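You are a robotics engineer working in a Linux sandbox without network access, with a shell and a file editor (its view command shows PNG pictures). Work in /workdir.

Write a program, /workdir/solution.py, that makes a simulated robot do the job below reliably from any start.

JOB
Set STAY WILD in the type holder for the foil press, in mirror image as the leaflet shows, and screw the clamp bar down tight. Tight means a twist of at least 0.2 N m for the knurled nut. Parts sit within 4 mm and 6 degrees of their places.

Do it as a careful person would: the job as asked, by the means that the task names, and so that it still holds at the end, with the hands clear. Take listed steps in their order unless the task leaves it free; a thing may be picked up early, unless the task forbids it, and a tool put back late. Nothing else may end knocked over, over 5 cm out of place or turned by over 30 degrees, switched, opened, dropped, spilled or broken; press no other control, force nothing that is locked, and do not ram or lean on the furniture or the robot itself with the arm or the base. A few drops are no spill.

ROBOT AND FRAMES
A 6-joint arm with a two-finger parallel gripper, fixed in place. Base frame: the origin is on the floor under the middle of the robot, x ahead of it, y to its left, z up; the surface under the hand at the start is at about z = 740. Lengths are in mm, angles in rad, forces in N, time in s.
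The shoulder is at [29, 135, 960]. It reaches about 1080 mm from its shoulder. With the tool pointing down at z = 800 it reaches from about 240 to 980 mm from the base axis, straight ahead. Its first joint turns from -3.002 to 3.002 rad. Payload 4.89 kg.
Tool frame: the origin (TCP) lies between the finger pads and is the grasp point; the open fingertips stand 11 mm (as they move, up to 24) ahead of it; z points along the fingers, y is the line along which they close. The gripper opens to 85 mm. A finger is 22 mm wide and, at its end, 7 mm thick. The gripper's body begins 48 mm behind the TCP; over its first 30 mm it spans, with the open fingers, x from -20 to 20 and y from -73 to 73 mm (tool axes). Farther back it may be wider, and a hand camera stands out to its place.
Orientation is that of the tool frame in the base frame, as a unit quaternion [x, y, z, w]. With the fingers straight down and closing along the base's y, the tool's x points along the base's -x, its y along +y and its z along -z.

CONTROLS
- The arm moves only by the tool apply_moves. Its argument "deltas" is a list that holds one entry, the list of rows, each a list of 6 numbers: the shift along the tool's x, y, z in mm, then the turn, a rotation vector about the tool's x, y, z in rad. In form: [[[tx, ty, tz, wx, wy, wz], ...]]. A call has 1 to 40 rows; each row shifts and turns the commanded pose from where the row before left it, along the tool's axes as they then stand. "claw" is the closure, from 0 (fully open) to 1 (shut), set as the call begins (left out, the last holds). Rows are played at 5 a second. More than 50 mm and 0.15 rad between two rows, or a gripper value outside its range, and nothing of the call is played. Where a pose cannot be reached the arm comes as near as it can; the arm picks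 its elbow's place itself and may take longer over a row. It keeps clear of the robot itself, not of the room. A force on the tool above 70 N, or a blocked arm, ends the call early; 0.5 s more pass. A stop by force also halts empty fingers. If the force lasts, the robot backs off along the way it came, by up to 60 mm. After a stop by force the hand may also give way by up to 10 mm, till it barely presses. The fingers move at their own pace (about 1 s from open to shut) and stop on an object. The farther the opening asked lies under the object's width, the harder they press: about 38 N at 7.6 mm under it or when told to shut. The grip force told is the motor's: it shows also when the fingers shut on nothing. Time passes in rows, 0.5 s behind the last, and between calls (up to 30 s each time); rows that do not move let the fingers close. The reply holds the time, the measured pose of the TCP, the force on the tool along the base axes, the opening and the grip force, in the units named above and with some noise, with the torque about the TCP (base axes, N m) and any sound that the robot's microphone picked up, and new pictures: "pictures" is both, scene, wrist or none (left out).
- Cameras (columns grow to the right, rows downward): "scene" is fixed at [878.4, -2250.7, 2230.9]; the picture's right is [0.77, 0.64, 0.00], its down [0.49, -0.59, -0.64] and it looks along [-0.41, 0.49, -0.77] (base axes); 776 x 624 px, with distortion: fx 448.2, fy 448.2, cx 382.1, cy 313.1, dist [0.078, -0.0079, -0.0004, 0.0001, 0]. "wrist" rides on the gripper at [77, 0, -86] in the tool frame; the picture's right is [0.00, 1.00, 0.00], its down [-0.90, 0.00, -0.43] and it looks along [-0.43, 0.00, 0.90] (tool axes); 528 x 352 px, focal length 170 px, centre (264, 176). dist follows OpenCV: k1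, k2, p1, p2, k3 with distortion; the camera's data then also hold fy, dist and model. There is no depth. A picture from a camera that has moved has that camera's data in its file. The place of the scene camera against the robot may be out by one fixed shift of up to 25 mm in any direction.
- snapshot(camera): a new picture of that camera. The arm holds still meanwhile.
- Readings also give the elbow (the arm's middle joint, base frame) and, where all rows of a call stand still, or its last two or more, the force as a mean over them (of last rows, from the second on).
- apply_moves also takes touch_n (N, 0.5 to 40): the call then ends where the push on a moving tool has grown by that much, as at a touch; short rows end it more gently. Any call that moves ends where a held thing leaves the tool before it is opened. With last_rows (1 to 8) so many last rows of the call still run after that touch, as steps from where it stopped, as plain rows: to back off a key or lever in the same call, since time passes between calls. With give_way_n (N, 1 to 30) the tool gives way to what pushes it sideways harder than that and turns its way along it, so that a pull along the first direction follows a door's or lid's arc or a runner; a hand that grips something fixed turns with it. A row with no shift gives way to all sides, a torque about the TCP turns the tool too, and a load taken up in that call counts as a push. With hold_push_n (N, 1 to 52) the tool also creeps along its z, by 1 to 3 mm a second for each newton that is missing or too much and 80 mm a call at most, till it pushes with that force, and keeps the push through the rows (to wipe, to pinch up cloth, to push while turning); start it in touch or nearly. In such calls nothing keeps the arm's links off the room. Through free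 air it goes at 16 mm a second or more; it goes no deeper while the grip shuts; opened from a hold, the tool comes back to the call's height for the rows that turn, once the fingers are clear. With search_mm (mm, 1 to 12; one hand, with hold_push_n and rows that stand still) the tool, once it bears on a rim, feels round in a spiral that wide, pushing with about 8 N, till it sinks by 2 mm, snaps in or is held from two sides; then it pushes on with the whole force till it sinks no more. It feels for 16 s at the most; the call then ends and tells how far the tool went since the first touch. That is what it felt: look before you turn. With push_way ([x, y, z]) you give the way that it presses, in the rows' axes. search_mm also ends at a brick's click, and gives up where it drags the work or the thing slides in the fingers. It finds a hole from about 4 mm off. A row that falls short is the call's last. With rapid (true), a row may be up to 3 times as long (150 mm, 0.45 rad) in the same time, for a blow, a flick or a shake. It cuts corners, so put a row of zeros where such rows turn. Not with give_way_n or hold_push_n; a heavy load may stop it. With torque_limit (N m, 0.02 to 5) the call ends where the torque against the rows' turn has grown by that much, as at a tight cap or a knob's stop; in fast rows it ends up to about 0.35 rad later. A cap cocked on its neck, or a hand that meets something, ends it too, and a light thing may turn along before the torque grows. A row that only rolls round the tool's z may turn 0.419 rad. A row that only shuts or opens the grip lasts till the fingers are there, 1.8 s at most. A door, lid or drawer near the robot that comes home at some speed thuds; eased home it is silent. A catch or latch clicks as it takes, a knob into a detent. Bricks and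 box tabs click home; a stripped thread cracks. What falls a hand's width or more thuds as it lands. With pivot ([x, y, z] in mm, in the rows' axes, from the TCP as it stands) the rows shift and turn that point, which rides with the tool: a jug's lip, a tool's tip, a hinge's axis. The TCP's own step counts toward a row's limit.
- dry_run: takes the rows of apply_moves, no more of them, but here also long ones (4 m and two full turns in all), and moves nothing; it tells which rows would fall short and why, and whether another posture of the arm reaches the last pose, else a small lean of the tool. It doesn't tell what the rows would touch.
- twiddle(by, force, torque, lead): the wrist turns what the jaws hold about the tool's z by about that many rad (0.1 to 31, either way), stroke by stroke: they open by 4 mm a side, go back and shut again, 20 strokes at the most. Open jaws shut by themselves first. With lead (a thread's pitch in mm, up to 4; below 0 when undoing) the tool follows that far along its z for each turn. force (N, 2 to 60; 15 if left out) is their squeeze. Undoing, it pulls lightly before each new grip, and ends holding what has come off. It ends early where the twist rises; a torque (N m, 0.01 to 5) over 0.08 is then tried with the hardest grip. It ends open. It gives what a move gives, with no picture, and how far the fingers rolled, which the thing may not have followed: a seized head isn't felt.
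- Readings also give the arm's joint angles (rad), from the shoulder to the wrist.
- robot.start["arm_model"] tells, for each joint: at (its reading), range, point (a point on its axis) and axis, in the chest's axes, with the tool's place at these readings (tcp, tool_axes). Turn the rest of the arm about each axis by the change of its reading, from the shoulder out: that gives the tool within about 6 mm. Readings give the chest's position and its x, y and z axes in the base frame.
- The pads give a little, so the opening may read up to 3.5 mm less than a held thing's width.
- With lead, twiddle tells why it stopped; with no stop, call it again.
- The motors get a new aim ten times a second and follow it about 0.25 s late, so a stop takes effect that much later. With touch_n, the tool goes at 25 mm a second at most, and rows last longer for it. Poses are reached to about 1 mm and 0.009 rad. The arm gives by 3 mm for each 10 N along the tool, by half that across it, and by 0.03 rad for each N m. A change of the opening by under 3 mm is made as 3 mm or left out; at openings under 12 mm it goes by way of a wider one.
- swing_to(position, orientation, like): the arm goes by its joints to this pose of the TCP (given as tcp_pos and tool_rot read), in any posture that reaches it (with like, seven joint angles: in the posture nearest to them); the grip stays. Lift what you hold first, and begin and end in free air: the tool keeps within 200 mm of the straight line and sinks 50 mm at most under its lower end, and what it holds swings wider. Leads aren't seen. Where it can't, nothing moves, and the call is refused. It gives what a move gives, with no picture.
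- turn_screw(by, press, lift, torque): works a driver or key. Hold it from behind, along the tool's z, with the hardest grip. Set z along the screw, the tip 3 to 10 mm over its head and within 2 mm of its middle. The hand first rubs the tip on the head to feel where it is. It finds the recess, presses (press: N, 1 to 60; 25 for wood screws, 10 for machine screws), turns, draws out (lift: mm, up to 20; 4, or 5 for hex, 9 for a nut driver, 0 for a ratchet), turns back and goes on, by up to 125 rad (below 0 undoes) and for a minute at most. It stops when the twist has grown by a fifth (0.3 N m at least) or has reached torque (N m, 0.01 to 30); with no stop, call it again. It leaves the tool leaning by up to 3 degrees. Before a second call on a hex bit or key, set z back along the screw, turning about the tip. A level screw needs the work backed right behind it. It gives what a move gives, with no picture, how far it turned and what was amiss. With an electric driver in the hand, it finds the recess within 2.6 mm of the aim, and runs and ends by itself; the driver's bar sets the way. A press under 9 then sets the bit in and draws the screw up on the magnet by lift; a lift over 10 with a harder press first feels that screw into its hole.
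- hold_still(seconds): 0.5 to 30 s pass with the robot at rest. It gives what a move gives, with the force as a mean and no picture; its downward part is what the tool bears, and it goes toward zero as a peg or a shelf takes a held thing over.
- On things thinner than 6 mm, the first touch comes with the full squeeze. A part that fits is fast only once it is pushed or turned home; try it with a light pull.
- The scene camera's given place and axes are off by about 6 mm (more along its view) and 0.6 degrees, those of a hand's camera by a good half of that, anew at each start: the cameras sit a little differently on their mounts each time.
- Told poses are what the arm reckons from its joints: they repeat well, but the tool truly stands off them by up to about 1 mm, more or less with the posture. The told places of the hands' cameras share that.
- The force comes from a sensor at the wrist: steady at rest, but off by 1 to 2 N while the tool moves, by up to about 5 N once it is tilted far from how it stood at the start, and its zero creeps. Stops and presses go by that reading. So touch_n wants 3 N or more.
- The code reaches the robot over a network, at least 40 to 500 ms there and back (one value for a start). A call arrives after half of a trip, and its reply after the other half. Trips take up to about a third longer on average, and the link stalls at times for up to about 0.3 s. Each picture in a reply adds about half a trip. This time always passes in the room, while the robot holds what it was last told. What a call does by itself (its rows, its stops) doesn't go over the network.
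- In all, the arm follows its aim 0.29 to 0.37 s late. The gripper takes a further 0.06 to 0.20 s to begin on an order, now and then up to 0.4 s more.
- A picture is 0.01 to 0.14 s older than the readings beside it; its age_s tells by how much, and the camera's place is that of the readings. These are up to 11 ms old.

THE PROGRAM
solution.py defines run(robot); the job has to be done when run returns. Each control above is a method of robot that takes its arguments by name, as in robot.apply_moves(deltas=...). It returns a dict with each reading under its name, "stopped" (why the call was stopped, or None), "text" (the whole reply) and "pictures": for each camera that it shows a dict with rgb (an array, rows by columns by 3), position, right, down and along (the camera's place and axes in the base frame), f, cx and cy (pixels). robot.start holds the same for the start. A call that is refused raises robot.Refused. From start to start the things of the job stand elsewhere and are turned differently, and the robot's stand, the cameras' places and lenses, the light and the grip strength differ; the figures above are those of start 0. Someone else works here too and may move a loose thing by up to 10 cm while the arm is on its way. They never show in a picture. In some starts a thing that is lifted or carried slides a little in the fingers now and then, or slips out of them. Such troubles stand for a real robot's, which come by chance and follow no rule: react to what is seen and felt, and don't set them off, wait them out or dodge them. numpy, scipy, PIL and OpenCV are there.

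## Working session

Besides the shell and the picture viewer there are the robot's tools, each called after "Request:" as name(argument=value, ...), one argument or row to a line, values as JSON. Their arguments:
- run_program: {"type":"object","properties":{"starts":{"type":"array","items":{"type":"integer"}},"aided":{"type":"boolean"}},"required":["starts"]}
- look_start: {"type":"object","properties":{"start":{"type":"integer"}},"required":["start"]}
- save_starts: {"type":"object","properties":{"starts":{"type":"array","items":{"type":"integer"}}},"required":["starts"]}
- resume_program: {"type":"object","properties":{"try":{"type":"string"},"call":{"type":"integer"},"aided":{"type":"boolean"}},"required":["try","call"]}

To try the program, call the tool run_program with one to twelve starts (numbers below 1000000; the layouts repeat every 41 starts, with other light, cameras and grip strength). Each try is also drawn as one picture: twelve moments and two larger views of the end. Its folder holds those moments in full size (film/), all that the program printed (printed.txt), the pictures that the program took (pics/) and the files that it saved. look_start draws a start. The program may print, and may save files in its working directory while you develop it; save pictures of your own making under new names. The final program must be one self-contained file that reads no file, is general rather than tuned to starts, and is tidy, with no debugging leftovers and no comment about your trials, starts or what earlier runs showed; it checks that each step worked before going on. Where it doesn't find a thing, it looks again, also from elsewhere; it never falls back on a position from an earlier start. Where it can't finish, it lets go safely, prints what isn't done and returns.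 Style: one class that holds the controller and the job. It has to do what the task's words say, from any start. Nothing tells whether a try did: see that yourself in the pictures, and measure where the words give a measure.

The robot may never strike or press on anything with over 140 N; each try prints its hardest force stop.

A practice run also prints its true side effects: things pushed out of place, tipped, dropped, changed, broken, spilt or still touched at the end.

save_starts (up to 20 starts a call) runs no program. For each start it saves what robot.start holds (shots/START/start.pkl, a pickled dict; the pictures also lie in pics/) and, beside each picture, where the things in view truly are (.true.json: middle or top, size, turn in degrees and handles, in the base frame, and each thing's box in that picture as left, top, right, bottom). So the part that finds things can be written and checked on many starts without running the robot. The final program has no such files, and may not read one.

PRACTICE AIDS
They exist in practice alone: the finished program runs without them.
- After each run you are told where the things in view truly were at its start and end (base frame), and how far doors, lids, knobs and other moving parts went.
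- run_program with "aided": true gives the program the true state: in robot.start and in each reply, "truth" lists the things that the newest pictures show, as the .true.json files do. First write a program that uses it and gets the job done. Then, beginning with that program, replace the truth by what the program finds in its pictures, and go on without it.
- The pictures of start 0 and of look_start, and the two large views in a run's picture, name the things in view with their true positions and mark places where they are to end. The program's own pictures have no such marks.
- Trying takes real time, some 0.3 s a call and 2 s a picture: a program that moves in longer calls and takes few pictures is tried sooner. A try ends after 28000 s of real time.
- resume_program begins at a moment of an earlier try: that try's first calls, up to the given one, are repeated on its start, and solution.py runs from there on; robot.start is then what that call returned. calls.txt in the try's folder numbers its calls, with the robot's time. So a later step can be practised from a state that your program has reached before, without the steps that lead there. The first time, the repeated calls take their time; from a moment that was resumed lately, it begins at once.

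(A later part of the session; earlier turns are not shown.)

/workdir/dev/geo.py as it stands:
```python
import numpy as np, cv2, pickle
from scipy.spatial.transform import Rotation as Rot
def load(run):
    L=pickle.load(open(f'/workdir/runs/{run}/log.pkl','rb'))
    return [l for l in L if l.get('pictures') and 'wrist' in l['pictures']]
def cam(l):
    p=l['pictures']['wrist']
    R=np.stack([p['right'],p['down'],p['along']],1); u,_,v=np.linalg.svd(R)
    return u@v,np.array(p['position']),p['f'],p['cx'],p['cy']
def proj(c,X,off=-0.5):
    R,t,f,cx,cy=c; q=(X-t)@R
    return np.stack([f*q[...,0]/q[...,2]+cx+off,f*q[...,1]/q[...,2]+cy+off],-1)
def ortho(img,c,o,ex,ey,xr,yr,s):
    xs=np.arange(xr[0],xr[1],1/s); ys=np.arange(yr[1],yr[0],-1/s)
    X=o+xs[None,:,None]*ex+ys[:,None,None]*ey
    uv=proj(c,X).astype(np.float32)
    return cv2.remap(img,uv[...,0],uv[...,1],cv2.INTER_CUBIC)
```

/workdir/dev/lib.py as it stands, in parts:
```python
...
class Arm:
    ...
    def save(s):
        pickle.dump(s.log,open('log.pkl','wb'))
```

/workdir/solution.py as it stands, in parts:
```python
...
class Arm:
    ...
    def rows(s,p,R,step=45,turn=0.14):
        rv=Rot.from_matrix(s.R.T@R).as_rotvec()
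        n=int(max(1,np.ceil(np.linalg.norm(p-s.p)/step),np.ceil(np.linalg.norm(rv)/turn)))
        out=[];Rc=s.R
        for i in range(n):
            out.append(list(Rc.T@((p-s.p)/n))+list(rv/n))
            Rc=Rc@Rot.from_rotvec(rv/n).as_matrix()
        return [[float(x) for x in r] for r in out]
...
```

Request:
run_program(
  starts=[8],
)

```text
start 8: the program ran to its end; ended at 134 s after 77 calls; force stops 0; side effects: none; picture: runs/006_start8/film.png
truly, at the start (base frame, mm): type holder middle [580.0, 447.0, 761.0], turned 24.0 degrees; letter s type block middle [522.0, 707.0, 752.0], turned 160.0 degrees; letter t type block middle [724.0, 247.0, 760.0], turned -142.0 degrees; letter a type block middle [672.0, 318.0, 760.0], turned -56.0 degrees; letter y type block middle [261.0, 613.0, 760.0], turned 114.0 degrees; star type block middle [393.0, 658.0, 760.0], turned 16.0 degrees; letter w type block middle [392.0, 571.0, 760.0], turned -49.0 degrees; letter i type block middle [715.0, 354.0, 760.0], turned 128.0 degrees; letter l type block middle [477.0, 659.0, 760.0], turned 68.0 degrees; letter d type block middle [240.0, 757.0, 760.0], turned 125.0 degrees; clamp bar middle [830.0, 328.0, 760.0], turned -52.0 degrees; knurled nut middle [761.0, 178.0, 758.0], turned 158.0 degrees; knurled nut middle [843.0, 204.0, 758.0], turned -52.0 degrees; clamp bar board middle [774.0, 283.0, 748.0], turned -52.0 degrees
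truly, at the end (base frame, mm): type holder middle [580.0, 447.0, 761.0], turned 24.0 degrees; letter s type block middle [522.0, 707.0, 752.0], turned 160.0 degrees; letter t type block middle [724.0, 247.0, 760.0], turned -142.0 degrees; letter a type block middle [672.0, 318.0, 760.0], turned -56.0 degrees; letter y type block middle [261.0, 613.0, 760.0], turned 114.0 degrees; star type block middle [393.0, 658.0, 760.0], turned 16.0 degrees; letter w type block middle [392.0, 571.0, 760.0], turned -49.0 degrees; letter i type block middle [715.0, 354.0, 760.0], turned 128.0 degrees; letter l type block middle [477.0, 659.0, 760.0], turned 68.0 degrees; letter d type block middle [240.0, 757.0, 760.0], turned 125.0 degrees; clamp bar middle [830.0, 328.0, 760.0], turned -52.0 degrees; knurled nut middle [761.0, 178.0, 758.0], turned 158.0 degrees; knurled nut middle [843.0, 204.0, 758.0], turned -52.0 degrees; type board middle [334.0, 683.0, 744.0], turned -44.0 degrees; clamp bar board middle [774.0, 283.0, 748.0], turned -52.0 degrees; foil type leaflet middle [801.0, 593.0, 873.0], turned -44.0 degrees
.8] [-0.381, 0.925, -0.003, -0.003] [0.567, 0.351, 0.0, 1.806, 2.152, 1.576, -0.213] [0.4, -0.1, 0.6] 84.8
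-0.005 108.8 [469.9, 419.1, 899.8] [-0.385, 0.923, -0.003, -0.003] [0.567, 0.351, 0.0, 1.806, 2.152, 1.576, -0.222] [0.2, -0.4, 0.4] 84.8
-0.005 110.0 [469.9, 419.1, 899.8] [-0.385, 0.923, -0.003, -0.003] [0.567, 0.351, 0.0, 1.806, 2.152, 1.576, -0.222] [0.1, -0.1, 0.3] 84.8
0.005 111.2 [469.9, 419.1, 899.8] [-0.385, 0.923, -0.003, -0.003] [0.567, 0.351, 0.0, 1.806, 2.152, 1.576, -0.222] [0.1, -0.2, 0.2] 84.8
claw
0 112.8 [469.9, 419.1, 899.8] [-0.385, 0.923, -0.003, -0.003] [0.567, 0.351, 0.0, 1.806, 2.152, 1.576, -0.222] [0.2, -0.2, 0.5] 84.8
0.1 114.6 [469.9, 419.1, 899.8] [-0.385, 0.923, -0.003, -0.003] [0.567, 0.351, 0.0, 1.806, 2.152, 1.576, -0.222] [0.3, 0.0, 0.5] 76.8
0.2 116.7 [469.9, 419.1, 899.8] [-0.385, 0.923, -0.003, -0.003] [0.567, 0.351, 0.0, 1.806, 2.152, 1.576, -0.222] [0.3, -0.1, 0.6] 68.0
0.3 118.6 [469.9, 419.1, 899.8] [-0.385, 0.923, -0.003, -0.003] [0.567, 0.351, 0.0, 1.806, 2.152, 1.576, -0.222] [0.3, -0.1, 0.6] 60.1
0.4 120.4 [469.9, 419.1, 899.8] [-0.385, 0.923, -0.003, -0.003] [0.567, 0.351, 0.0, 1.806, 2.152, 1.576, -0.222] [0.3, -0.1, 0.7] 50.8
0.5 122.3 [469.9, 419.1, 899.8] [-0.385, 0.923, -0.003, -0.003] [0.567, 0.351, 0.0, 1.806, 2.152, 1.576, -0.222] [0.0, -0.2, 0.5] 42.8
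0.6 124.2 [469.9, 419.1, 899.8] [-0.385, 0.923, -0.003, -0.003] [0.567, 0.351, 0.0, 1.806, 2.152, 1.576, -0.222] [0.3, -0.3, 0.5] 34.1
0.7 126.1 [469.9, 419.1, 899.8] [-0.385, 0.923, -0.003, -0.003] [0.567, 0.351, 0.0, 1.806, 2.152, 1.576, -0.222] [0.5, -0.1, 0.6] 26.0
0.8 128.0 [469.9, 419.1, 899.8] [-0.385, 0.923, -0.003, -0.003] [0.567, 0.351, 0.0, 1.806, 2.152, 1.576, -0.222] [0.3, -0.1, 0.7] 16.8
0.9 129.8 [469.9, 419.1, 899.8] [-0.385, 0.923, -0.003, -0.003] [0.567, 0.351, 0.0, 1.806, 2.152, 1.576, -0.222] [0.3, -0.2, 0.5] 8.1
1 131.7 [469.9, 419.1, 899.8] [-0.385, 0.923, -0.003, -0.003] [0.567, 0.351, 0.0, 1.806, 2.152, 1.576, -0.222] [0.0, -0.4, 0.4] 0.0
0.5 134.0 [469.9, 419.1, 899.8] [-0.385, 0.923, -0.003, -0.003] [0.567, 0.351, 0.0, 1.806, 2.152, 1.576, -0.222] [0.1, -0.1, 0.4] 42.4
{'stopped': None, 'text': 'would fall short: row 1 (row 1: joint 3 at its end (1 is at the shoulder); short by 280.0 mm and 0.0 rad; no clear posture reaches the last pose from here)', 'would fall short': 'row 1 (row 1: joint 3 at its end (1 is at the shoulder); short by 280.0 mm and 0.0 rad; no clear posture reaches the last pose from here)', 'pictures': {}}
```

```bash
cd /workdir; cut -c1-130 runs/006_start8/printed.txt | head -62; cd dev; python3 -c "
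from geo import *
L=load('006_start8')
ims=[]
for l in L[:8]:
    p=l['pictures']['scene']
    q=np.array(l['tcp_pos'])+[0,0,110]-p['position']
    u=p['cx']+p['f']*q@p['right']/(q@p['along']);v=p['cy']+p['f']*q@p['down']/(q@p['along'])
    im=cv2.getRectSubPix(p['rgb'],(280,340),(float(u),float(v)))
    ims.append(cv2.resize(im,None,fx=1.6,fy=1.6,interpolation=cv2.INTER_CUBIC))
print(q@p['along'])
cv2.imwrite('m.png',np.vstack([np.hstack(ims[:4]),np.hstack(ims[4:])])[:,:,::-1])
"
```

```text
go [ 550.  106. 1120.] err [-0.3 -0.4 -0.2] rot [-0.    -0.002 -0.   ] F [0.1, 0.2, 0.1] w 85.2 t 1.3 None
go [ 519.6  385.7 1120. ] err [ 0.67 -0.77  0.2 ] rot [-0.0028  0.0035  0.0057] F [0.3, -0.1, 0.4] w 85.2 t 4.4 None
go [ 265.2  563.8 1120. ] err [-1.91 -1.02 -1.  ] rot [ 0.0089 -0.     -0.0091] F [0.0, -0.2, 0.2] w 85.2 t 6.6 None
go [ -44.2  590.9 1120. ] err [1.39 1.32 1.6 ] rot [-0.0047 -0.0068  0.0018] F [-0.1, -0.2, 0.2] w 85.2 t 9.7 None
go [-301.1  479.2 1120. ] err [-0.61  0.22 -0.1 ] rot [-0.0005  0.0028  0.002 ] F [0.5, -0.1, -0.3] w 85.2 t 11.9 None
go [-440.  650. 1130.] err [ 1.  -1.4 -0.8] rot [ 0.0035 -0.0077  0.0015] F [0.5, 0.3, 0.2] w 85.2 t 15.6 None
go [-440.  650. 1130.] err [ 1.  -1.4 -0.8] rot [ 0.0035 -0.0077  0.0015] F [0.2, -0.2, 0.3] w 26.0 t 18.3 None
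go [-440.  650. 1130.] err [ 1.  -1.4 -0.8] rot [ 0.0035 -0.0077  0.0015] F [0.2, 0.0, 0.4] w 0.0 t 21.1 None
go [-440.  650. 1130.] err [ 0.8 -1.7 -0.4] rot [ 0.0061 -0.0038 -0.0021] F [-0.1, -0.1, 0.1] w 0.0 t 26.2 None
go [-440.  650. 1130.] err [ 0.8 -1.7 -0.4] rot [ 0.0061 -0.0038 -0.0021] F [0.0, -0.1, 0.3] w 85.2 t 28.1 None
go [-440.  650. 1130.] err [ 1.  -1.9 -0.8] rot [ 0.0061 -0.0038 -0.0047] F [0.2, -0.3, 0.2] w 85.2 t 32.0 None
go [-440.  650. 1130.] err [ 1.1 -1.6 -1.6] rot [ 7.0000e-04 -7.0000e-03 -1.5945e+00] F [-0.2, 0.2, 0.4] w 85.2 t 34.2 None
go [-440.  650. 1130.] err [ 1.7 -0.7 -0.2] rot [-0.0051  0.0051  0.0053] F [-0.1, -0.2, -0.1] w 25.2 t 41.1 None
go [-300.  480. 1120.] err [-1.3  1.6  2.1] rot [-0.0035  0.0077 -0.0022] F [-0.1, 0.2, 0.2] w 25.2 t 46.3 None
go [ -44.2  590.9 1120. ] err [ 0.19  1.02 -0.1 ] rot [-0.0002  0.0028 -0.0024] F [0.1, 0.0, 0.5] w 25.2 t 48.5 None
go [ 265.2  563.8 1120. ] err [-0.71 -0.22 -0.7 ] rot [ 0.0011 -0.0016 -0.0037] F [-0.5, -0.1, 0.5] w 25.2 t 51.6 None
go [ 484.3  424.3 1120. ] err [-0.06 -1.46 -0.5 ] rot [-0.0092 -0.0038  0.004 ] F [-0.2, 0.0, 0.3] w 25.2 t 53.6 None
go [470. 420. 900.] err [ 0.8 -1.4 -0.2] rot [0.0032 0.0078 0.004 ] F [-0.2, 0.1, 0.5] w 84.8 t 56.9 None
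57.9 [470.7, 418.6, 899.7] [-0.381, 0.925, -0.003, -0.003] [0.567, 0.351, 0.0, 1.806, 2.15, 1.576, -0.215] [-0.3, 0.2, 0.7] 84.8
58.9 [470.7, 418.6, 899.8] [-0.381, 0.925, -0.003, -0.003] [0.567, 0.351, 0.0, 1.806, 2.15, 1.576, -0.215] [-0.1, 0.0, 0.7] 84.8
59.9 [470.7, 418.6, 899.8] [-0.381, 0.925, -0.003, -0.003] [0.567, 0.351, 0.0, 1.806, 2.15, 1.576, -0.215] [-0.1, 0.0, 0.5] 84.8
60.9 [470.7, 418.6, 899.8] [-0.381, 0.925, -0.003, -0.003] [0.567, 0.351, 0.0, 1.806, 2.15, 1.576, -0.215] [-0.3, -0.1, 0.4] 84.8
0.2 62.0 [470.7, 418.6, 899.8] [-0.381, 0.925, -0.003, -0.003] [0.567, 0.351, 0.0, 1.806, 2.15, 1.576, -0.215] [-0.1, 0.0, 0.8] 84
0.2 63.2 [470.0, 419.3, 899.9] [-0.381, 0.925, -0.003, -0.003] [0.569, 0.351, 0.0, 1.806, 2.152, 1.576, -0.213] [0.2, 0.1, 0.6] 84
0.2 64.4 [470.0, 419.3, 899.8] [-0.381, 0.925, -0.003, -0.003] [0.567, 0.351, 0.0, 1.806, 2.15, 1.576, -0.213] [0.1, 0.1, 0.4] 84.
0.2 65.6 [470.0, 419.3, 899.8] [-0.381, 0.925, -0.003, -0.003] [0.567, 0.351, 0.0, 1.806, 2.15, 1.576, -0.213] [0.2, -0.1, 0.7] 84
0.2 66.8 [470.0, 419.3, 899.9] [-0.381, 0.925, -0.003, -0.003] [0.567, 0.351, 0.0, 1.806, 2.15, 1.576, -0.213] [0.1, 0.2, 0.3] 84.
-0.2 68.0 [470.0, 419.3, 899.8] [-0.381, 0.925, -0.003, -0.003] [0.567, 0.351, 0.0, 1.806, 2.152, 1.576, -0.213] [0.2, 0.0, 0.7] 8
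-0.2 69.2 [470.1, 419.3, 899.9] [-0.381, 0.925, -0.003, -0.003] [0.567, 0.351, 0.0, 1.806, 2.152, 1.576, -0.213] [0.0, 0.1, 0.4] 8
-0.2 70.4 [470.0, 419.3, 899.9] [-0.381, 0.925, -0.003, -0.003] [0.567, 0.351, 0.0, 1.806, 2.152, 1.576, -0.213] [0.0, -0.2, 0.4] 
-0.2 71.6 [470.0, 419.3, 899.8] [-0.381, 0.925, -0.003, -0.003] [0.567, 0.351, 0.0, 1.806, 2.15, 1.576, -0.213] [0.1, 0.1, 0.5] 84
-0.5 72.8 [470.7, 418.5, 899.7] [-0.381, 0.925, -0.003, -0.003] [0.565, 0.351, 0.0, 1.806, 2.15, 1.576, -0.215] [-0.2, -0.2, 0.6] 
-0.5 74.0 [470.7, 418.5, 899.7] [-0.381, 0.925, -0.003, -0.003] [0.567, 0.351, 0.0, 1.806, 2.15, 1.576, -0.215] [0.1, 0.2, 0.8] 84
0.5 75.2 [470.7, 418.5, 899.7] [-0.381, 0.925, -0.003, -0.003] [0.567, 0.351, 0.0, 1.806, 2.15, 1.576, -0.215] [0.2, 0.2, 0.9] 84.
0.5 76.4 [470.7, 418.5, 899.7] [-0.381, 0.925, -0.003, -0.003] [0.567, 0.351, 0.0, 1.806, 2.15, 1.576, -0.215] [-0.1, 0.2, 0.9] 84
1 77.6 [469.5, 419.8, 899.9] [-0.381, 0.925, -0.003, -0.003] [0.569, 0.351, 0.0, 1.806, 2.152, 1.576, -0.211] [-0.1, 0.2, 0.2] 84.
-1 78.8 [470.1, 419.1, 899.9] [-0.381, 0.925, -0.003, -0.003] [0.567, 0.351, 0.0, 1.806, 2.15, 1.576, -0.213] [-0.2, 0.3, 0.4] 84.
3 80.0 [468.1, 421.3, 899.8] [-0.381, 0.925, -0.003, -0.003] [0.572, 0.351, 0.0, 1.806, 2.152, 1.576, -0.208] [0.3, -0.2, 0.2] 84.
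-3 81.2 [470.2, 419.2, 899.9] [-0.381, 0.925, -0.003, -0.003] [0.567, 0.351, 0.0, 1.806, 2.15, 1.576, -0.213] [-0.3, 0.2, 0.4] 84.
0.2 82.4 [470.1, 419.2, 899.9] [-0.381, 0.925, -0.003, -0.003] [0.567, 0.351, 0.0, 1.806, 2.15, 1.576, -0.213] [0.1, 0.3, 0.0] 84.
0.2 83.6 [469.8, 418.3, 899.5] [-0.381, 0.925, -0.003, -0.003] [0.567, 0.349, 0.0, 1.81, 2.152, 1.576, -0.215] [0.3, 0.2, 0.4] 84.
0.2 84.8 [469.8, 418.3, 899.5] [-0.381, 0.925, -0.003, -0.003] [0.567, 0.349, 0.0, 1.808, 2.152, 1.576, -0.215] [0.5, 0.4, 0.6] 84
0.2 86.0 [469.8, 418.3, 899.5] [-0.381, 0.925, -0.003, -0.003] [0.567, 0.349, 0.0, 1.808, 2.152, 1.576, -0.215] [0.1, 0.3, 0.2] 84
-0.2 87.2 [469.8, 418.3, 899.6] [-0.381, 0.925, -0.003, -0.003] [0.567, 0.349, 0.0, 1.808, 2.152, 1.576, -0.215] [0.2, 0.2, 0.1] 8
-0.2 88.3 [469.8, 418.3, 899.6] [-0.381, 0.925, -0.003, -0.003] [0.567, 0.349, 0.0, 1.808, 2.152, 1.576, -0.215] [0.3, 0.2, 0.2] 8
-0.2 89.5 [469.8, 418.4, 899.6] [-0.381, 0.925, -0.003, -0.003] [0.567, 0.349, 0.0, 1.808, 2.152, 1.576, -0.215] [0.2, 0.2, 0.3] 8
-0.5 90.7 [470.2, 419.2, 899.8] [-0.381, 0.925, -0.003, -0.003] [0.567, 0.351, 0.0, 1.806, 2.15, 1.576, -0.213] [0.2, 0.2, 0.3] 84
-0.5 91.9 [470.2, 419.2, 899.8] [-0.381, 0.925, -0.003, -0.003] [0.567, 0.351, 0.0, 1.806, 2.152, 1.576, -0.213] [0.0, 0.2, -0.3] 
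0.5 93.1 [470.2, 419.2, 899.8] [-0.381, 0.925, -0.003, -0.003] [0.567, 0.351, 0.0, 1.806, 2.152, 1.576, -0.213] [0.0, 0.3, 0.3] 84
0.5 94.3 [470.2, 419.2, 899.8] [-0.381, 0.925, -0.003, -0.003] [0.567, 0.351, 0.0, 1.806, 2.152, 1.576, -0.213] [0.3, 0.2, 0.5] 84
1 95.5 [469.5, 418.5, 899.7] [-0.381, 0.925, -0.003, -0.003] [0.567, 0.349, 0.0, 1.81, 2.152, 1.576, -0.215] [-0.1, 0.3, 0.1] 84.8
-1 96.8 [469.5, 418.6, 899.7] [-0.381, 0.925, -0.003, -0.003] [0.567, 0.349, 0.0, 1.808, 2.152, 1.576, -0.215] [-0.2, 0.4, 0.1] 84
3 98.0 [468.3, 416.9, 899.7] [-0.381, 0.925, -0.003, -0.003] [0.565, 0.344, 0.0, 1.815, 2.154, 1.576, -0.215] [0.3, 0.2, -0.1] 84.
-3 99.2 [469.9, 419.1, 899.9] [-0.381, 0.925, -0.003, -0.003] [0.567, 0.351, 0.0, 1.806, 2.15, 1.576, -0.213] [0.2, -0.3, 0.3] 84.
0.002 100.4 [469.9, 419.1, 899.8] [-0.381, 0.925, -0.003, -0.003] [0.567, 0.351, 0.0, 1.806, 2.152, 1.576, -0.213] [0.2, -0.2, 0.2
0.002 101.6 [469.9, 419.1, 899.8] [-0.381, 0.925, -0.003, -0.003] [0.567, 0.351, 0.0, 1.806, 2.152, 1.576, -0.213] [0.1, -0.2, 0.3
0.002 102.8 [469.9, 419.1, 899.8] [-0.381, 0.925, -0.003, -0.003] [0.567, 0.351, 0.0, 1.806, 2.152, 1.576, -0.213] [0.2, -0.3, 0.2
0.002 104.0 [469.9, 419.1, 899.8] [-0.381, 0.925, -0.003, -0.003] [0.567, 0.351, 0.0, 1.806, 2.152, 1.576, -0.213] [0.2, -0.1, 0.1
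-0.002 105.2 [469.9, 419.1, 899.8] [-0.381, 0.925, -0.003, -0.003] [0.567, 0.351, 0.0, 1.806, 2.152, 1.576, -0.213] [0.2, -0.2, 0.
-0.002 106.4 [469.9, 419.1, 899.8] [-0.381, 0.925, -0.003, -0.003] [0.567, 0.351, 0.0, 1.806, 2.152, 1.576, -0.213] [0.1, -0.3, 0.
-0.002 107.6 [469.9, 419.1, 899.8] [-0.381, 0.925, -0.003, -0.003] [0.567, 0.351, 0.0, 1.806, 2.152, 1.576, -0.213] [0.4, -0.1, 0.
-0.005 108.8 [469.9, 419.1, 899.8] [-0.385, 0.923, -0.003, -0.003] [0.567, 0.351, 0.0, 1.806, 2.152, 1.576, -0.222] [0.2, -0.4, 0.
469.3873600000001
```

View /workdir/dev/m.png

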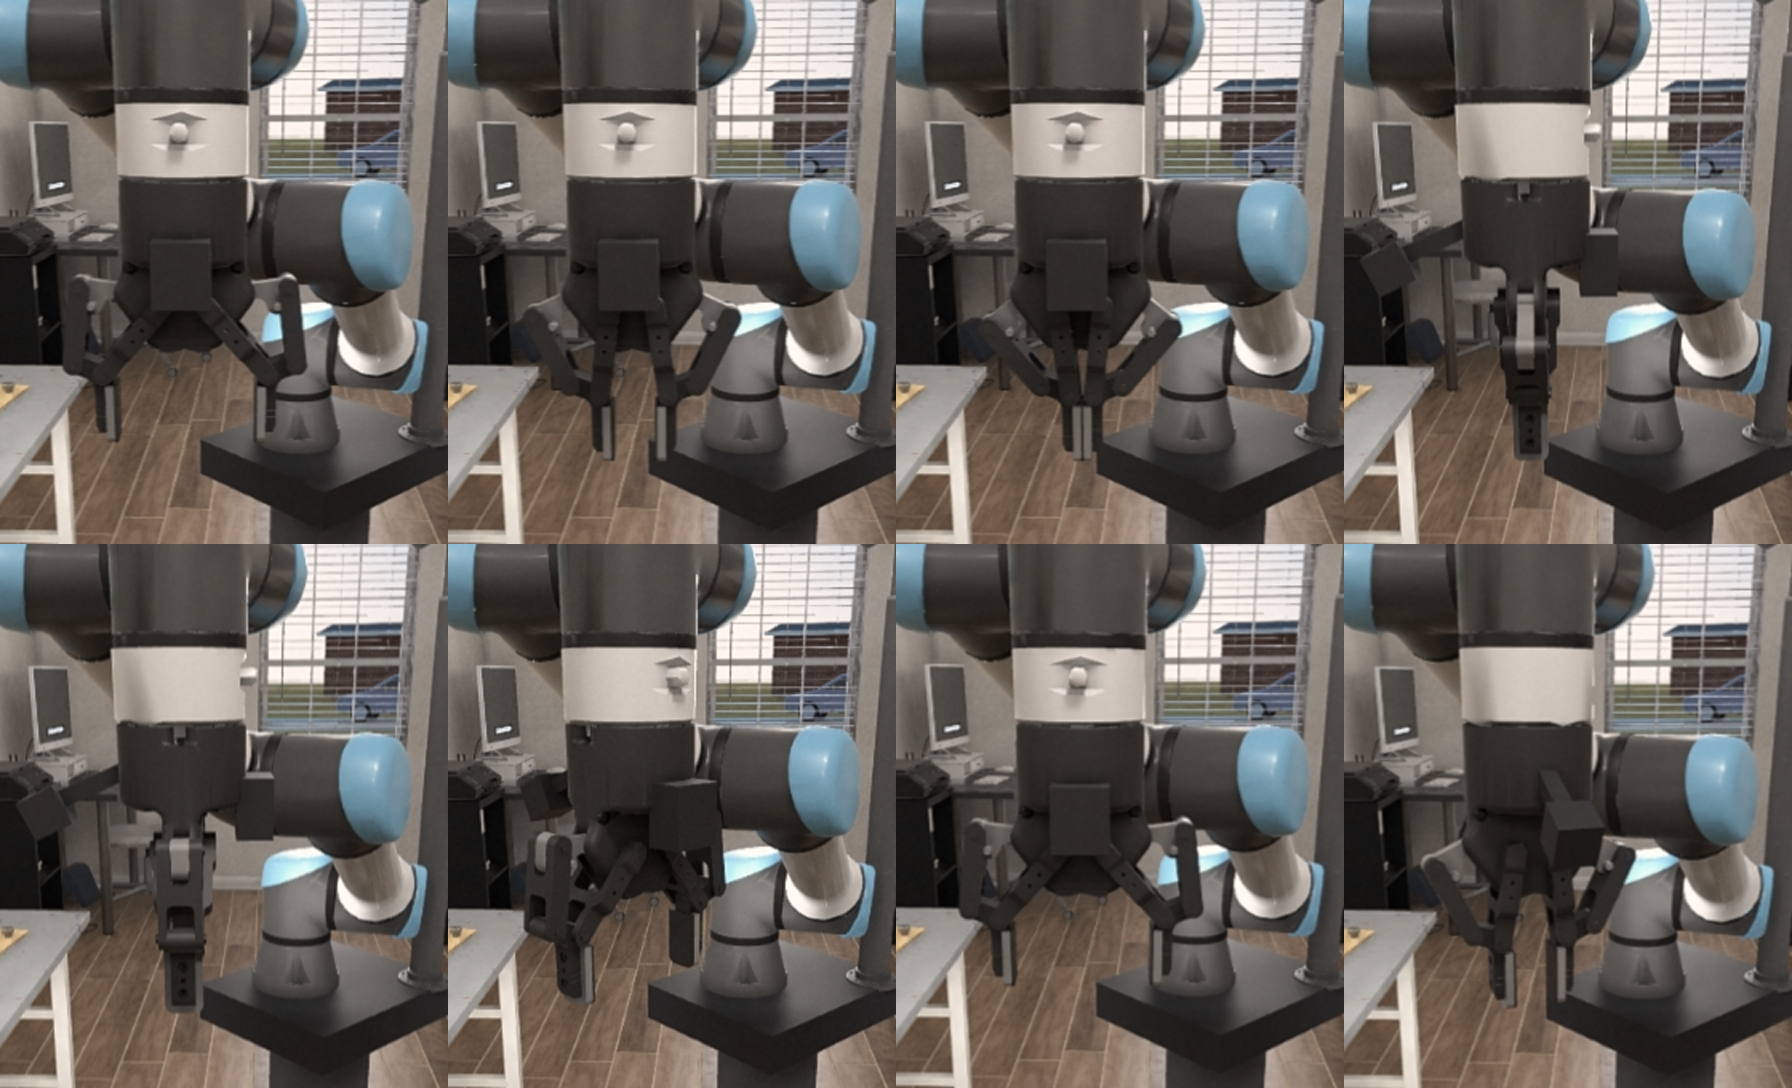

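```bash
cd /workdir
cd dev; python3 -c "
from geo import *
L=load('005_start19')
def c(i,x0,y0,w=110,h=80,s=8): return cv2.resize(L[i]['pictures']['wrist']['rgb'][y0:y0+h,x0:x0+w],None,fx=s,fy=s,interpolation=cv2.INTER_CUBIC)
m=np.vstack([np.hstack([c(11,210,145),c(9,90,135)]),np.hstack([c(4,90,135),c(1,80,90)])])
cv2.imwrite('m.png',(255*(m[:,:,::-1]/255.)**0.75).astype(np.uint8))
"
```

```text
(no output)
```

View /workdir/dev/m.png

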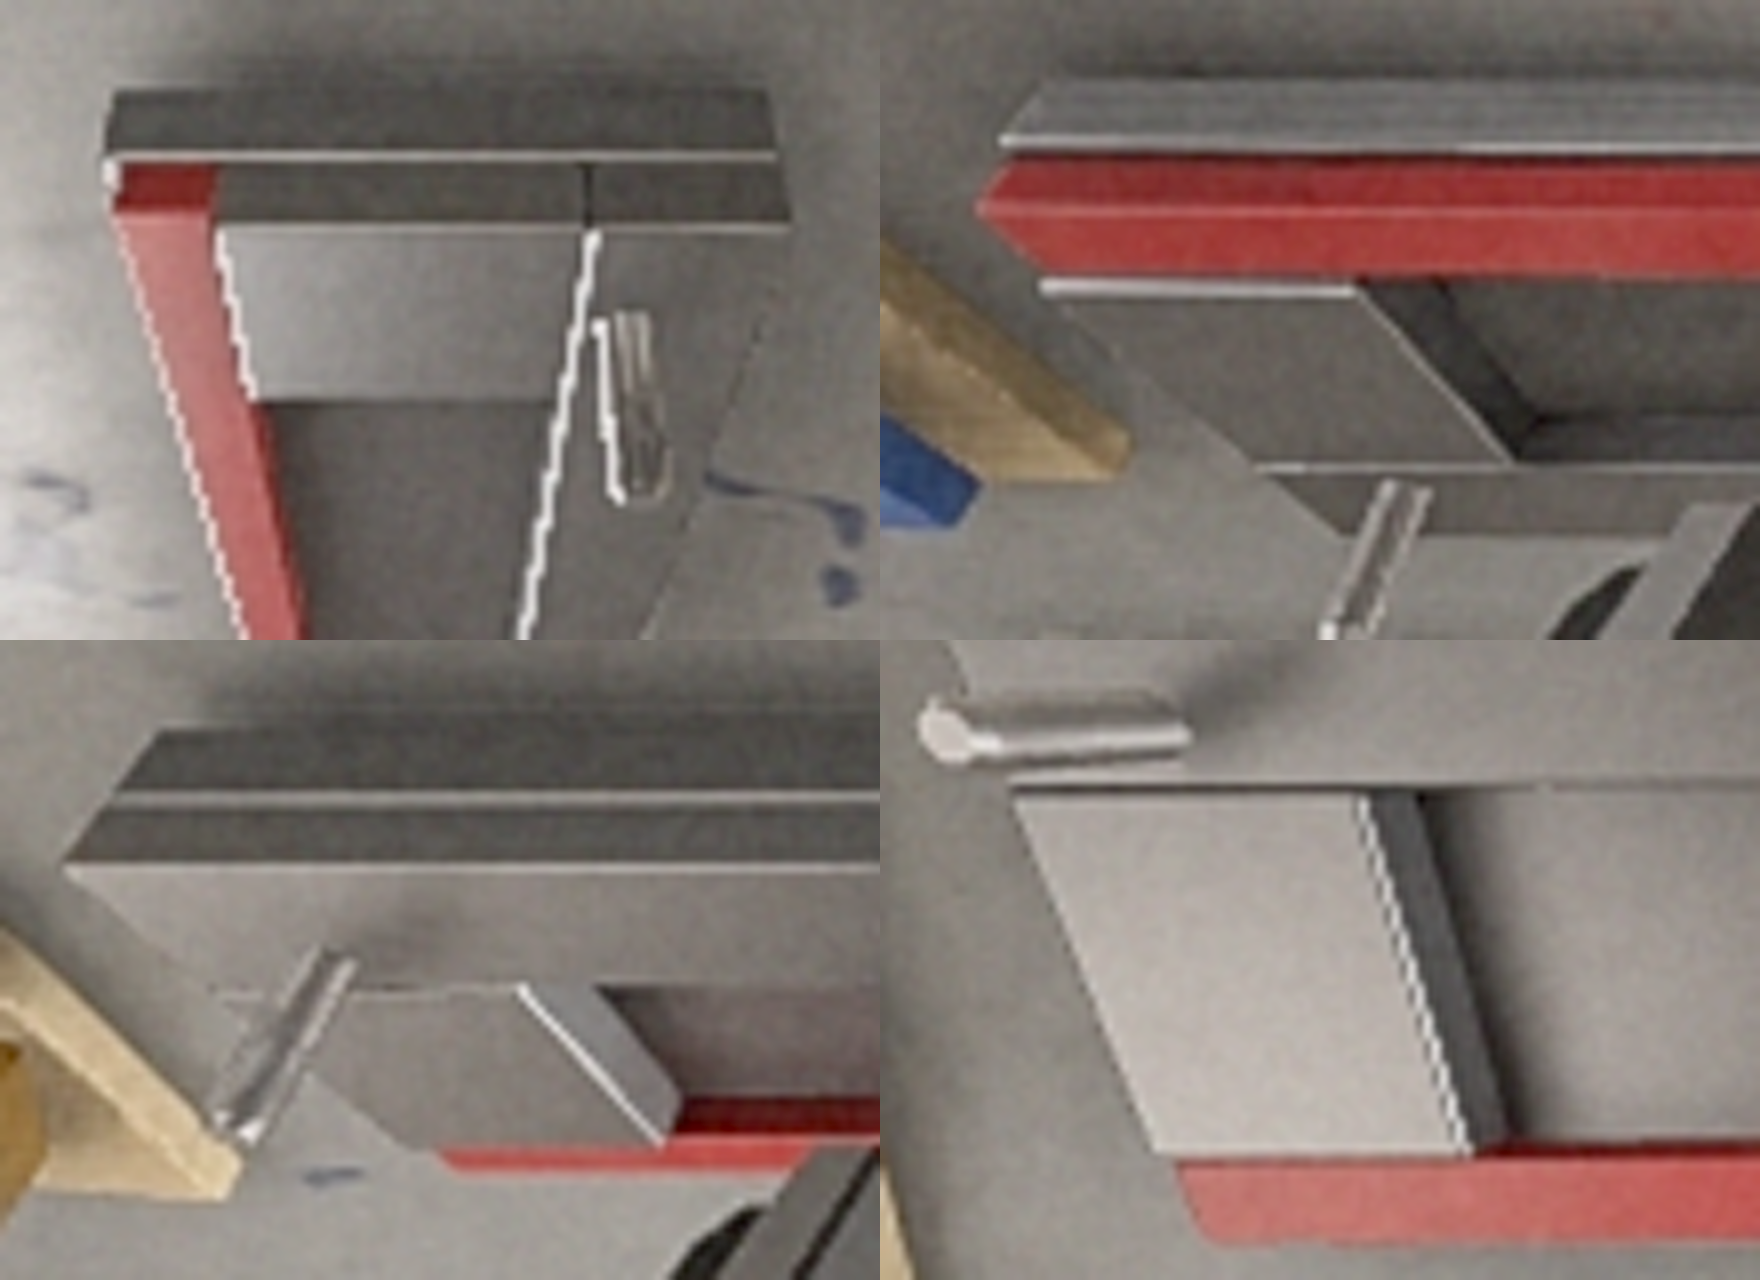

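```bash
cd /workdir/dev; cat > met.py <<'EOF'
from geo import *
from scipy.optimize import least_squares
from scipy.ndimage import map_coordinates
import itertools
def box_edges(b):
    lo=np.array(b[0::2],float); hi=np.array(b[1::2],float); out=[]
    for a in range(3):
        i,j=[k for k in range(3) if k!=a]
        for si,sj in itertools.product((0,1),(0,1)):
            p=lo.copy(); q=lo.copy(); q[a]=hi[a]
            p[i]=q[i]=(lo,hi)[si][i]; p[j]=q[j]=(lo,hi)[sj][j]
            out.append((p,q))
    return out
def blocked(X,C,boxes,eps=0.15):
    d=C-X; hit=np.zeros(len(X),bool)
    for b in boxes:
        lo=np.array(b[0::2])+eps; hi=np.array(b[1::2])-eps
        with np.errstate(all='ignore'):
            t0=(lo-X)/d; t1=(hi-X)/d
        a=np.minimum(t0,t1).max(1); bb=np.maximum(t0,t1).min(1)
        hit|=(a<bb)&(bb>0)
    return hit
def search(img,uv,n,r,mode='step'):
    s=np.arange(-r-1.5,r+1.51,0.25); t=np.stack([-n[:,1],n[:,0]],1)
    P=0
    for k in (-1.5,-0.5,0.5,1.5):
        q=uv[:,None]+s[None,:,None]*n[:,None]+k*t[:,None]
        P=P+np.stack([map_coordinates(img[...,c],[q[...,1],q[...,0]],order=1,mode='nearest') for c in range(img.shape[2])],-1)/4
    if mode=='step': G=np.linalg.norm(P[:,9:-3]-P[:,3:-9],axis=-1)
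    else: G=np.abs((2*P[:,6:-6]-P[:,:-12]-P[:,12:]).mean(-1))
    ss=s[6:-6]; k=np.clip(np.argmax(G*np.exp(-(ss/r)**2*0.5),1),1,len(ss)-2); i=np.arange(len(k))
    for _ in range(3): k=np.clip(k+(G[i,k+1]>G[i,k])-(G[i,k-1]>G[i,k])*1,1,len(ss)-2)
    a,b,c=G[i,k-1],G[i,k],G[i,k+1]
    off=ss[k]+0.25*np.clip(0.5*(a-c)/(a-2*b+c-1e-9),-1,1)
    return off,b*((k>1)&(k<len(ss)-2))
def corr(c,d):
    R,t,f,cx,cy=c
    return (R@Rot.from_rotvec(d[3:6]/100).as_matrix(),t+R@d[:3],f*(1+d[6]/100),cx,cy)
EOF
cat > m_holder.py <<'EOF'
from met import *
L=load('005_start19')[:13]
names=['yf','yr','zr','xp','yb','zt','zb','X']
def boxes(g):
    yf,yr,zr,xp,yb,zt,zb,X=g
    return [(-X,X,yf,yr,zb,zr),(-X,-xp,yr,yb,zb,zt),(xp,X,yr,yb,zb,zt),(-X,X,yb,35,zb,zt),(-X,X,-35,35,0,zb)]
def pose(p): return Rot.from_rotvec([0,0,p[3]/100]).as_matrix(),np.array([547,487,740.])+p[:3]
x=np.r_[np.zeros(7),0,0,0,np.radians(-34)*100, -34,-23,16,96.5,14,18,10,130]
def samples(g):
    X=[];T=[];B=[]
    for bi,(b,b0) in enumerate(zip(boxes(g),boxes(G0))):
        for (p,q),(p0,q0) in zip(box_edges(b),box_edges(b0)):
            n=max(1,int(np.linalg.norm(q0-p0)/4))
            for s in (np.arange(n)+.5)/n: X.append(p+s*(q-p));T.append((q0-p0)/np.linalg.norm(q0-p0));B.append(bi)
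    return np.array(X),np.array(T),np.array(B)
G0=x[11:].copy()
for it,r in enumerate((9,7,5,3,2,2,1.5,1.5)):
    X,T,B=samples(x[11:]); R,t=pose(x[7:11]); obs=[]
    for l in L:
        c=corr(cam(l),x[:7]); img=l['pictures']['wrist']['rgb'].astype(np.float32)
        C=(c[1]-t)@R
        W=X@R.T+t; uv=proj(c,W); tg=proj(c,W+T@R.T*.1)-uv; tg/=np.linalg.norm(tg,axis=1)[:,None]; n=np.stack([tg[:,1],-tg[:,0]],1)
        ok=~blocked(X,C,boxes(x[11:]))&(uv[:,0]>8)&(uv[:,0]<520)&(uv[:,1]>8)&(uv[:,1]<195)&((W-c[1])@c[0][:,2]>20)
        red=(img[...,0]-(img[...,1]+img[...,2])/2)[...,None]
        off,g=search(red,uv,n,r)
        if it>2:
            o2,g2=search(img,uv,n,r); o3,g3=search(img,uv,n,r,'ridge')
            o2=np.where(g3*1.732>g2*1.3,o3,o2)
            g=np.where(B==0,g*(g>40),g2*(g2>12)); off=np.where(B==0,off,o2)
        else: g=g*(B==0)*(g>40)
        ok&=g>0
        obs.append((l,np.where(ok)[0],(uv+off[:,None]*n)[ok],n[ok]))
    def res(x):
        X,_,_=samples(x[11:]); R,t=pose(x[7:11]); W=X@R.T+t
        rr=[((proj(corr(cam(l),x[:7]),W[i])-m)*n).sum(1) for l,i,m,n in obs]
        return np.concatenate(rr+[x[:7]*[.05,.05,.05,.3,.3,.3,3],(x[11:]-G0)*(0.1 if it>2 else 30),x[9:10]*.3])
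    s=least_squares(res,x,loss='cauchy',f_scale=max(0.3,r/5),max_nfev=15); x=s.x
    print(r,len(s.fun),np.median(abs(s.fun)).round(3),x[:7].round(2),x[7:11].round(2),dict(zip(names,x[11:].round(2).tolist())))
X,_,_=samples(x[11:]); R,t=pose(x[7:11]); W=X@R.T+t
for l,i,m,n in obs:
    e=((proj(corr(cam(l),x[:7]),W[i])-m)*n).sum(1); print(len(e),np.median(abs(e)).round(2),end=' | ')
np.save('he19.npy',x)
EOF
python3 m_holder.py
```

```text
9 1350 0.528 [-2.15  3.87  1.54 -0.25  0.41 -0.33 -0.19] [  0.36   0.14   3.3  -59.02] {'yf': -32.96, 'yr': -22.98, 'zr': 16.79, 'xp': 96.5, 'yb': 14.0, 'zt': 18.0, 'zb': 11.02, 'X': 129.99}
7 1307 0.226 [-1.94  4.69  1.85  0.22  0.46 -0.31  0.1 ] [  0.65   0.74   4.27 -59.02] {'yf': -33.51, 'yr': -23.0, 'zr': 15.17, 'xp': 96.5, 'yb': 14.0, 'zt': 18.0, 'zb': 10.0, 'X': 129.99}
5 1234 0.154 [-1.76  4.82  0.67 -0.07  0.35 -0.36 -0.08] [  0.61   0.66   4.57 -59.03] {'yf': -33.47, 'yr': -23.0, 'zr': 15.99, 'xp': 96.5, 'yb': 14.0, 'zt': 18.0, 'zb': 10.01, 'X': 130.0}
3 4623 0.319 [-1.86  4.83 -0.19 -0.11  0.33 -0.32  0.05] [  0.32   0.38   4.37 -59.06] {'yf': -33.22, 'yr': -22.75, 'zr': 16.21, 'xp': 96.73, 'yb': 14.92, 'zt': 18.47, 'zb': 9.76, 'X': 129.92}
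2 4440 0.292 [-1.82  4.99 -0.53 -0.12  0.29 -0.33  0.1 ] [  0.26   0.34   4.68 -59.06] {'yf': -33.17, 'yr': -22.65, 'zr': 16.14, 'xp': 96.71, 'yb': 14.99, 'zt': 18.38, 'zb': 9.53, 'X': 129.98}
2 4423 0.283 [-1.83  5.   -0.64 -0.12  0.3  -0.32  0.18] [  0.26   0.32   4.72 -59.07] {'yf': -33.15, 'yr': -22.62, 'zr': 16.1, 'xp': 96.72, 'yb': 15.0, 'zt': 18.35, 'zb': 9.5, 'X': 129.99}
1.5 4331 0.256 [-1.86  5.03 -0.9  -0.17  0.29 -0.34  0.17] [  0.24   0.35   4.81 -59.04] {'yf': -33.2, 'yr': -22.65, 'zr': 16.17, 'xp': 96.75, 'yb': 15.0, 'zt': 18.45, 'zb': 9.52, 'X': 130.05}
1.5 4310 0.254 [-1.85  5.03 -0.77 -0.18  0.29 -0.34  0.06] [  0.25   0.34   4.82 -59.04] {'yf': -33.19, 'yr': -22.64, 'zr': 16.17, 'xp': 96.75, 'yb': 15.01, 'zt': 18.45, 'zb': 9.52, 'X': 130.04}
546 0.32 | 261 0.27 | 225 0.37 | 265 0.28 | 342 0.17 | 305 0.21 | 476 0.29 | 379 0.17 | 417 0.2 | 418 0.29 | 380 0.29 | 104 0.42 | 176 0.29 | 
```

```bash
cd /workdir
cat > dev/lib.py <<'EOF'
import numpy as np, pickle, cv2
from scipy.spatial.transform import Rotation as Rot
UP=np.array([0,0,1.])
def pose(R=None,p=(0,0,0)):
    T=np.eye(4); T[:3,3]=p
    if R is not None: T[:3,:3]=R
    return T
def turn(*v): return Rot.from_rotvec(v).as_matrix()
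def inv(T): return pose(T[:3,:3].T,-T[:3,:3].T@T[:3,3])
def unit(v): return v/np.linalg.norm(v,axis=-1,keepdims=True)
def wrap(a): return (a+np.pi)%(2*np.pi)-np.pi
def heading(a): return np.array([np.cos(a),np.sin(a),0])
_a=unit(np.array([-0.432,0,0.9018])); _r=np.array([0,1.,0])
CAM=pose(np.stack([_r,np.cross(_a,_r),_a],1),(77.2,0,-86.2))
def down(yaw):
    x=heading(yaw); return np.stack([x,np.cross(-UP,x),-UP],1)
BASE=np.array([60,0,960.])
def joints(T):
    z=T[:3,2]; w=T[:3,3]-242*z-BASE
    q1=np.arctan2(w[1],w[0])-np.arcsin(134/np.hypot(*w[:2]))
    lat=heading(q1+np.pi/2); link=unit(np.cross(z,lat)); w1=w-100*link
    D=np.hypot(w1@heading(q1),w1[2])
    q7=np.arctan2(np.cross(-link,T[:3,0])@z,-link@T[:3,0])
    return q1,817-D,q7
class Arm:
    def __init__(s,robot):
        s.r=robot; s.log=[]; s.take(robot.start)
    def take(s,l,tag=''):
        s.last=l; l=dict(l); l['tag']=tag
        if l.get('pictures'): l['pictures']={k:v for k,v in l['pictures'].items() if k=='wrist'}
        s.log.append(l)
        s.T=pose(Rot.from_quat(l['tool_rot']).as_matrix(),l['tcp_pos'])
    def path(s,A,B,step,ease):
        a1,_,a7=joints(A); b1,_,b7=joints(B)
        spin=b7-a7-(b1-a1)
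        rest=Rot.from_matrix(B[:3,:3]@(A[:3,:3]@turn(0,0,spin)).T).as_rotvec()
        d=np.linalg.norm(B[:3,3]-A[:3,3])
        n=max(d/step,(abs(spin)+np.linalg.norm(rest))/0.14,1e-3)
        k=int(np.ceil(n)); f=list(np.arange(1,k+1)/k)
        if ease: f=f[:-1]+[1-e/k for e in ease]+[1]
        return [pose(turn(*(rest*t))@A[:3,:3]@turn(0,0,spin*t),A[:3,3]+t*(B[:3,3]-A[:3,3])) for t in f]
    def go(s,T,step=45,ease=(),still=0,tag='',**kw):
        P=[s.T]+s.path(s.T,T,step,ease); rows=[]
        for a,b in zip(P,P[1:]):
            D=inv(a)@b; rows.append([*map(float,D[:3,3]),*map(float,Rot.from_matrix(D[:3,:3]).as_rotvec())])
        rows+=[[0.]*6]*still
        while len(rows)>40:
            s.r.apply_moves(deltas=[rows[:40]],**{a:b for a,b in kw.items() if a!='pictures'}); rows=rows[40:]
        s.take(s.r.apply_moves(deltas=[rows],**kw),tag)
        E=inv(T)@s.T
        print(tag,'go',np.round(T[:3,3],1),'err',np.round(E[:3,3],2),'rot',np.round(Rot.from_matrix(E[:3,:3]).as_rotvec(),4),'F',s.last['wrist_force'],'w',s.last['grip_width'],'t',s.last['t'],s.last['stopped'])
        return s.last
    def save(s):
        pickle.dump(s.log,open('log.pkl','wb'))
EOF
cat dev/lib.py > solution.py; cat >> solution.py <<'EOF'
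def run(robot):
    A=Arm(robot)
    H=[t for t in robot.start['truth'] if t['name']=='type holder']
    h=np.arctan2(H[0]['centre'][1],H[0]['centre'][0]-60) if H else 0.87
    def view(a,r,z,tilt,tag):
        R=down(a+np.pi)@turn(0,-tilt,0)
        c=BASE*[1,1,0]+r*heading(a)+z*UP
        A.go(pose(R,c-R@CAM[:3,3]),ease=(.4,.15,.04),still=1,pictures='wrist',tag=tag)
    T=A.T.copy(); T[2,3]=max(T[2,3],1060); A.go(T)
    sg=1 if joints(A.T)[0]<0.7 else -1
    for d in (-40,-20,0,20,40): view(h+np.radians(d)*sg,540,1160,0.25,'high')
    for d in (42,28,14,0,-14,-28,-42): view(h+np.radians(d)*sg,660,1020,0.25,'low')
    A.save()
EOF
```

```text
(no output)
```

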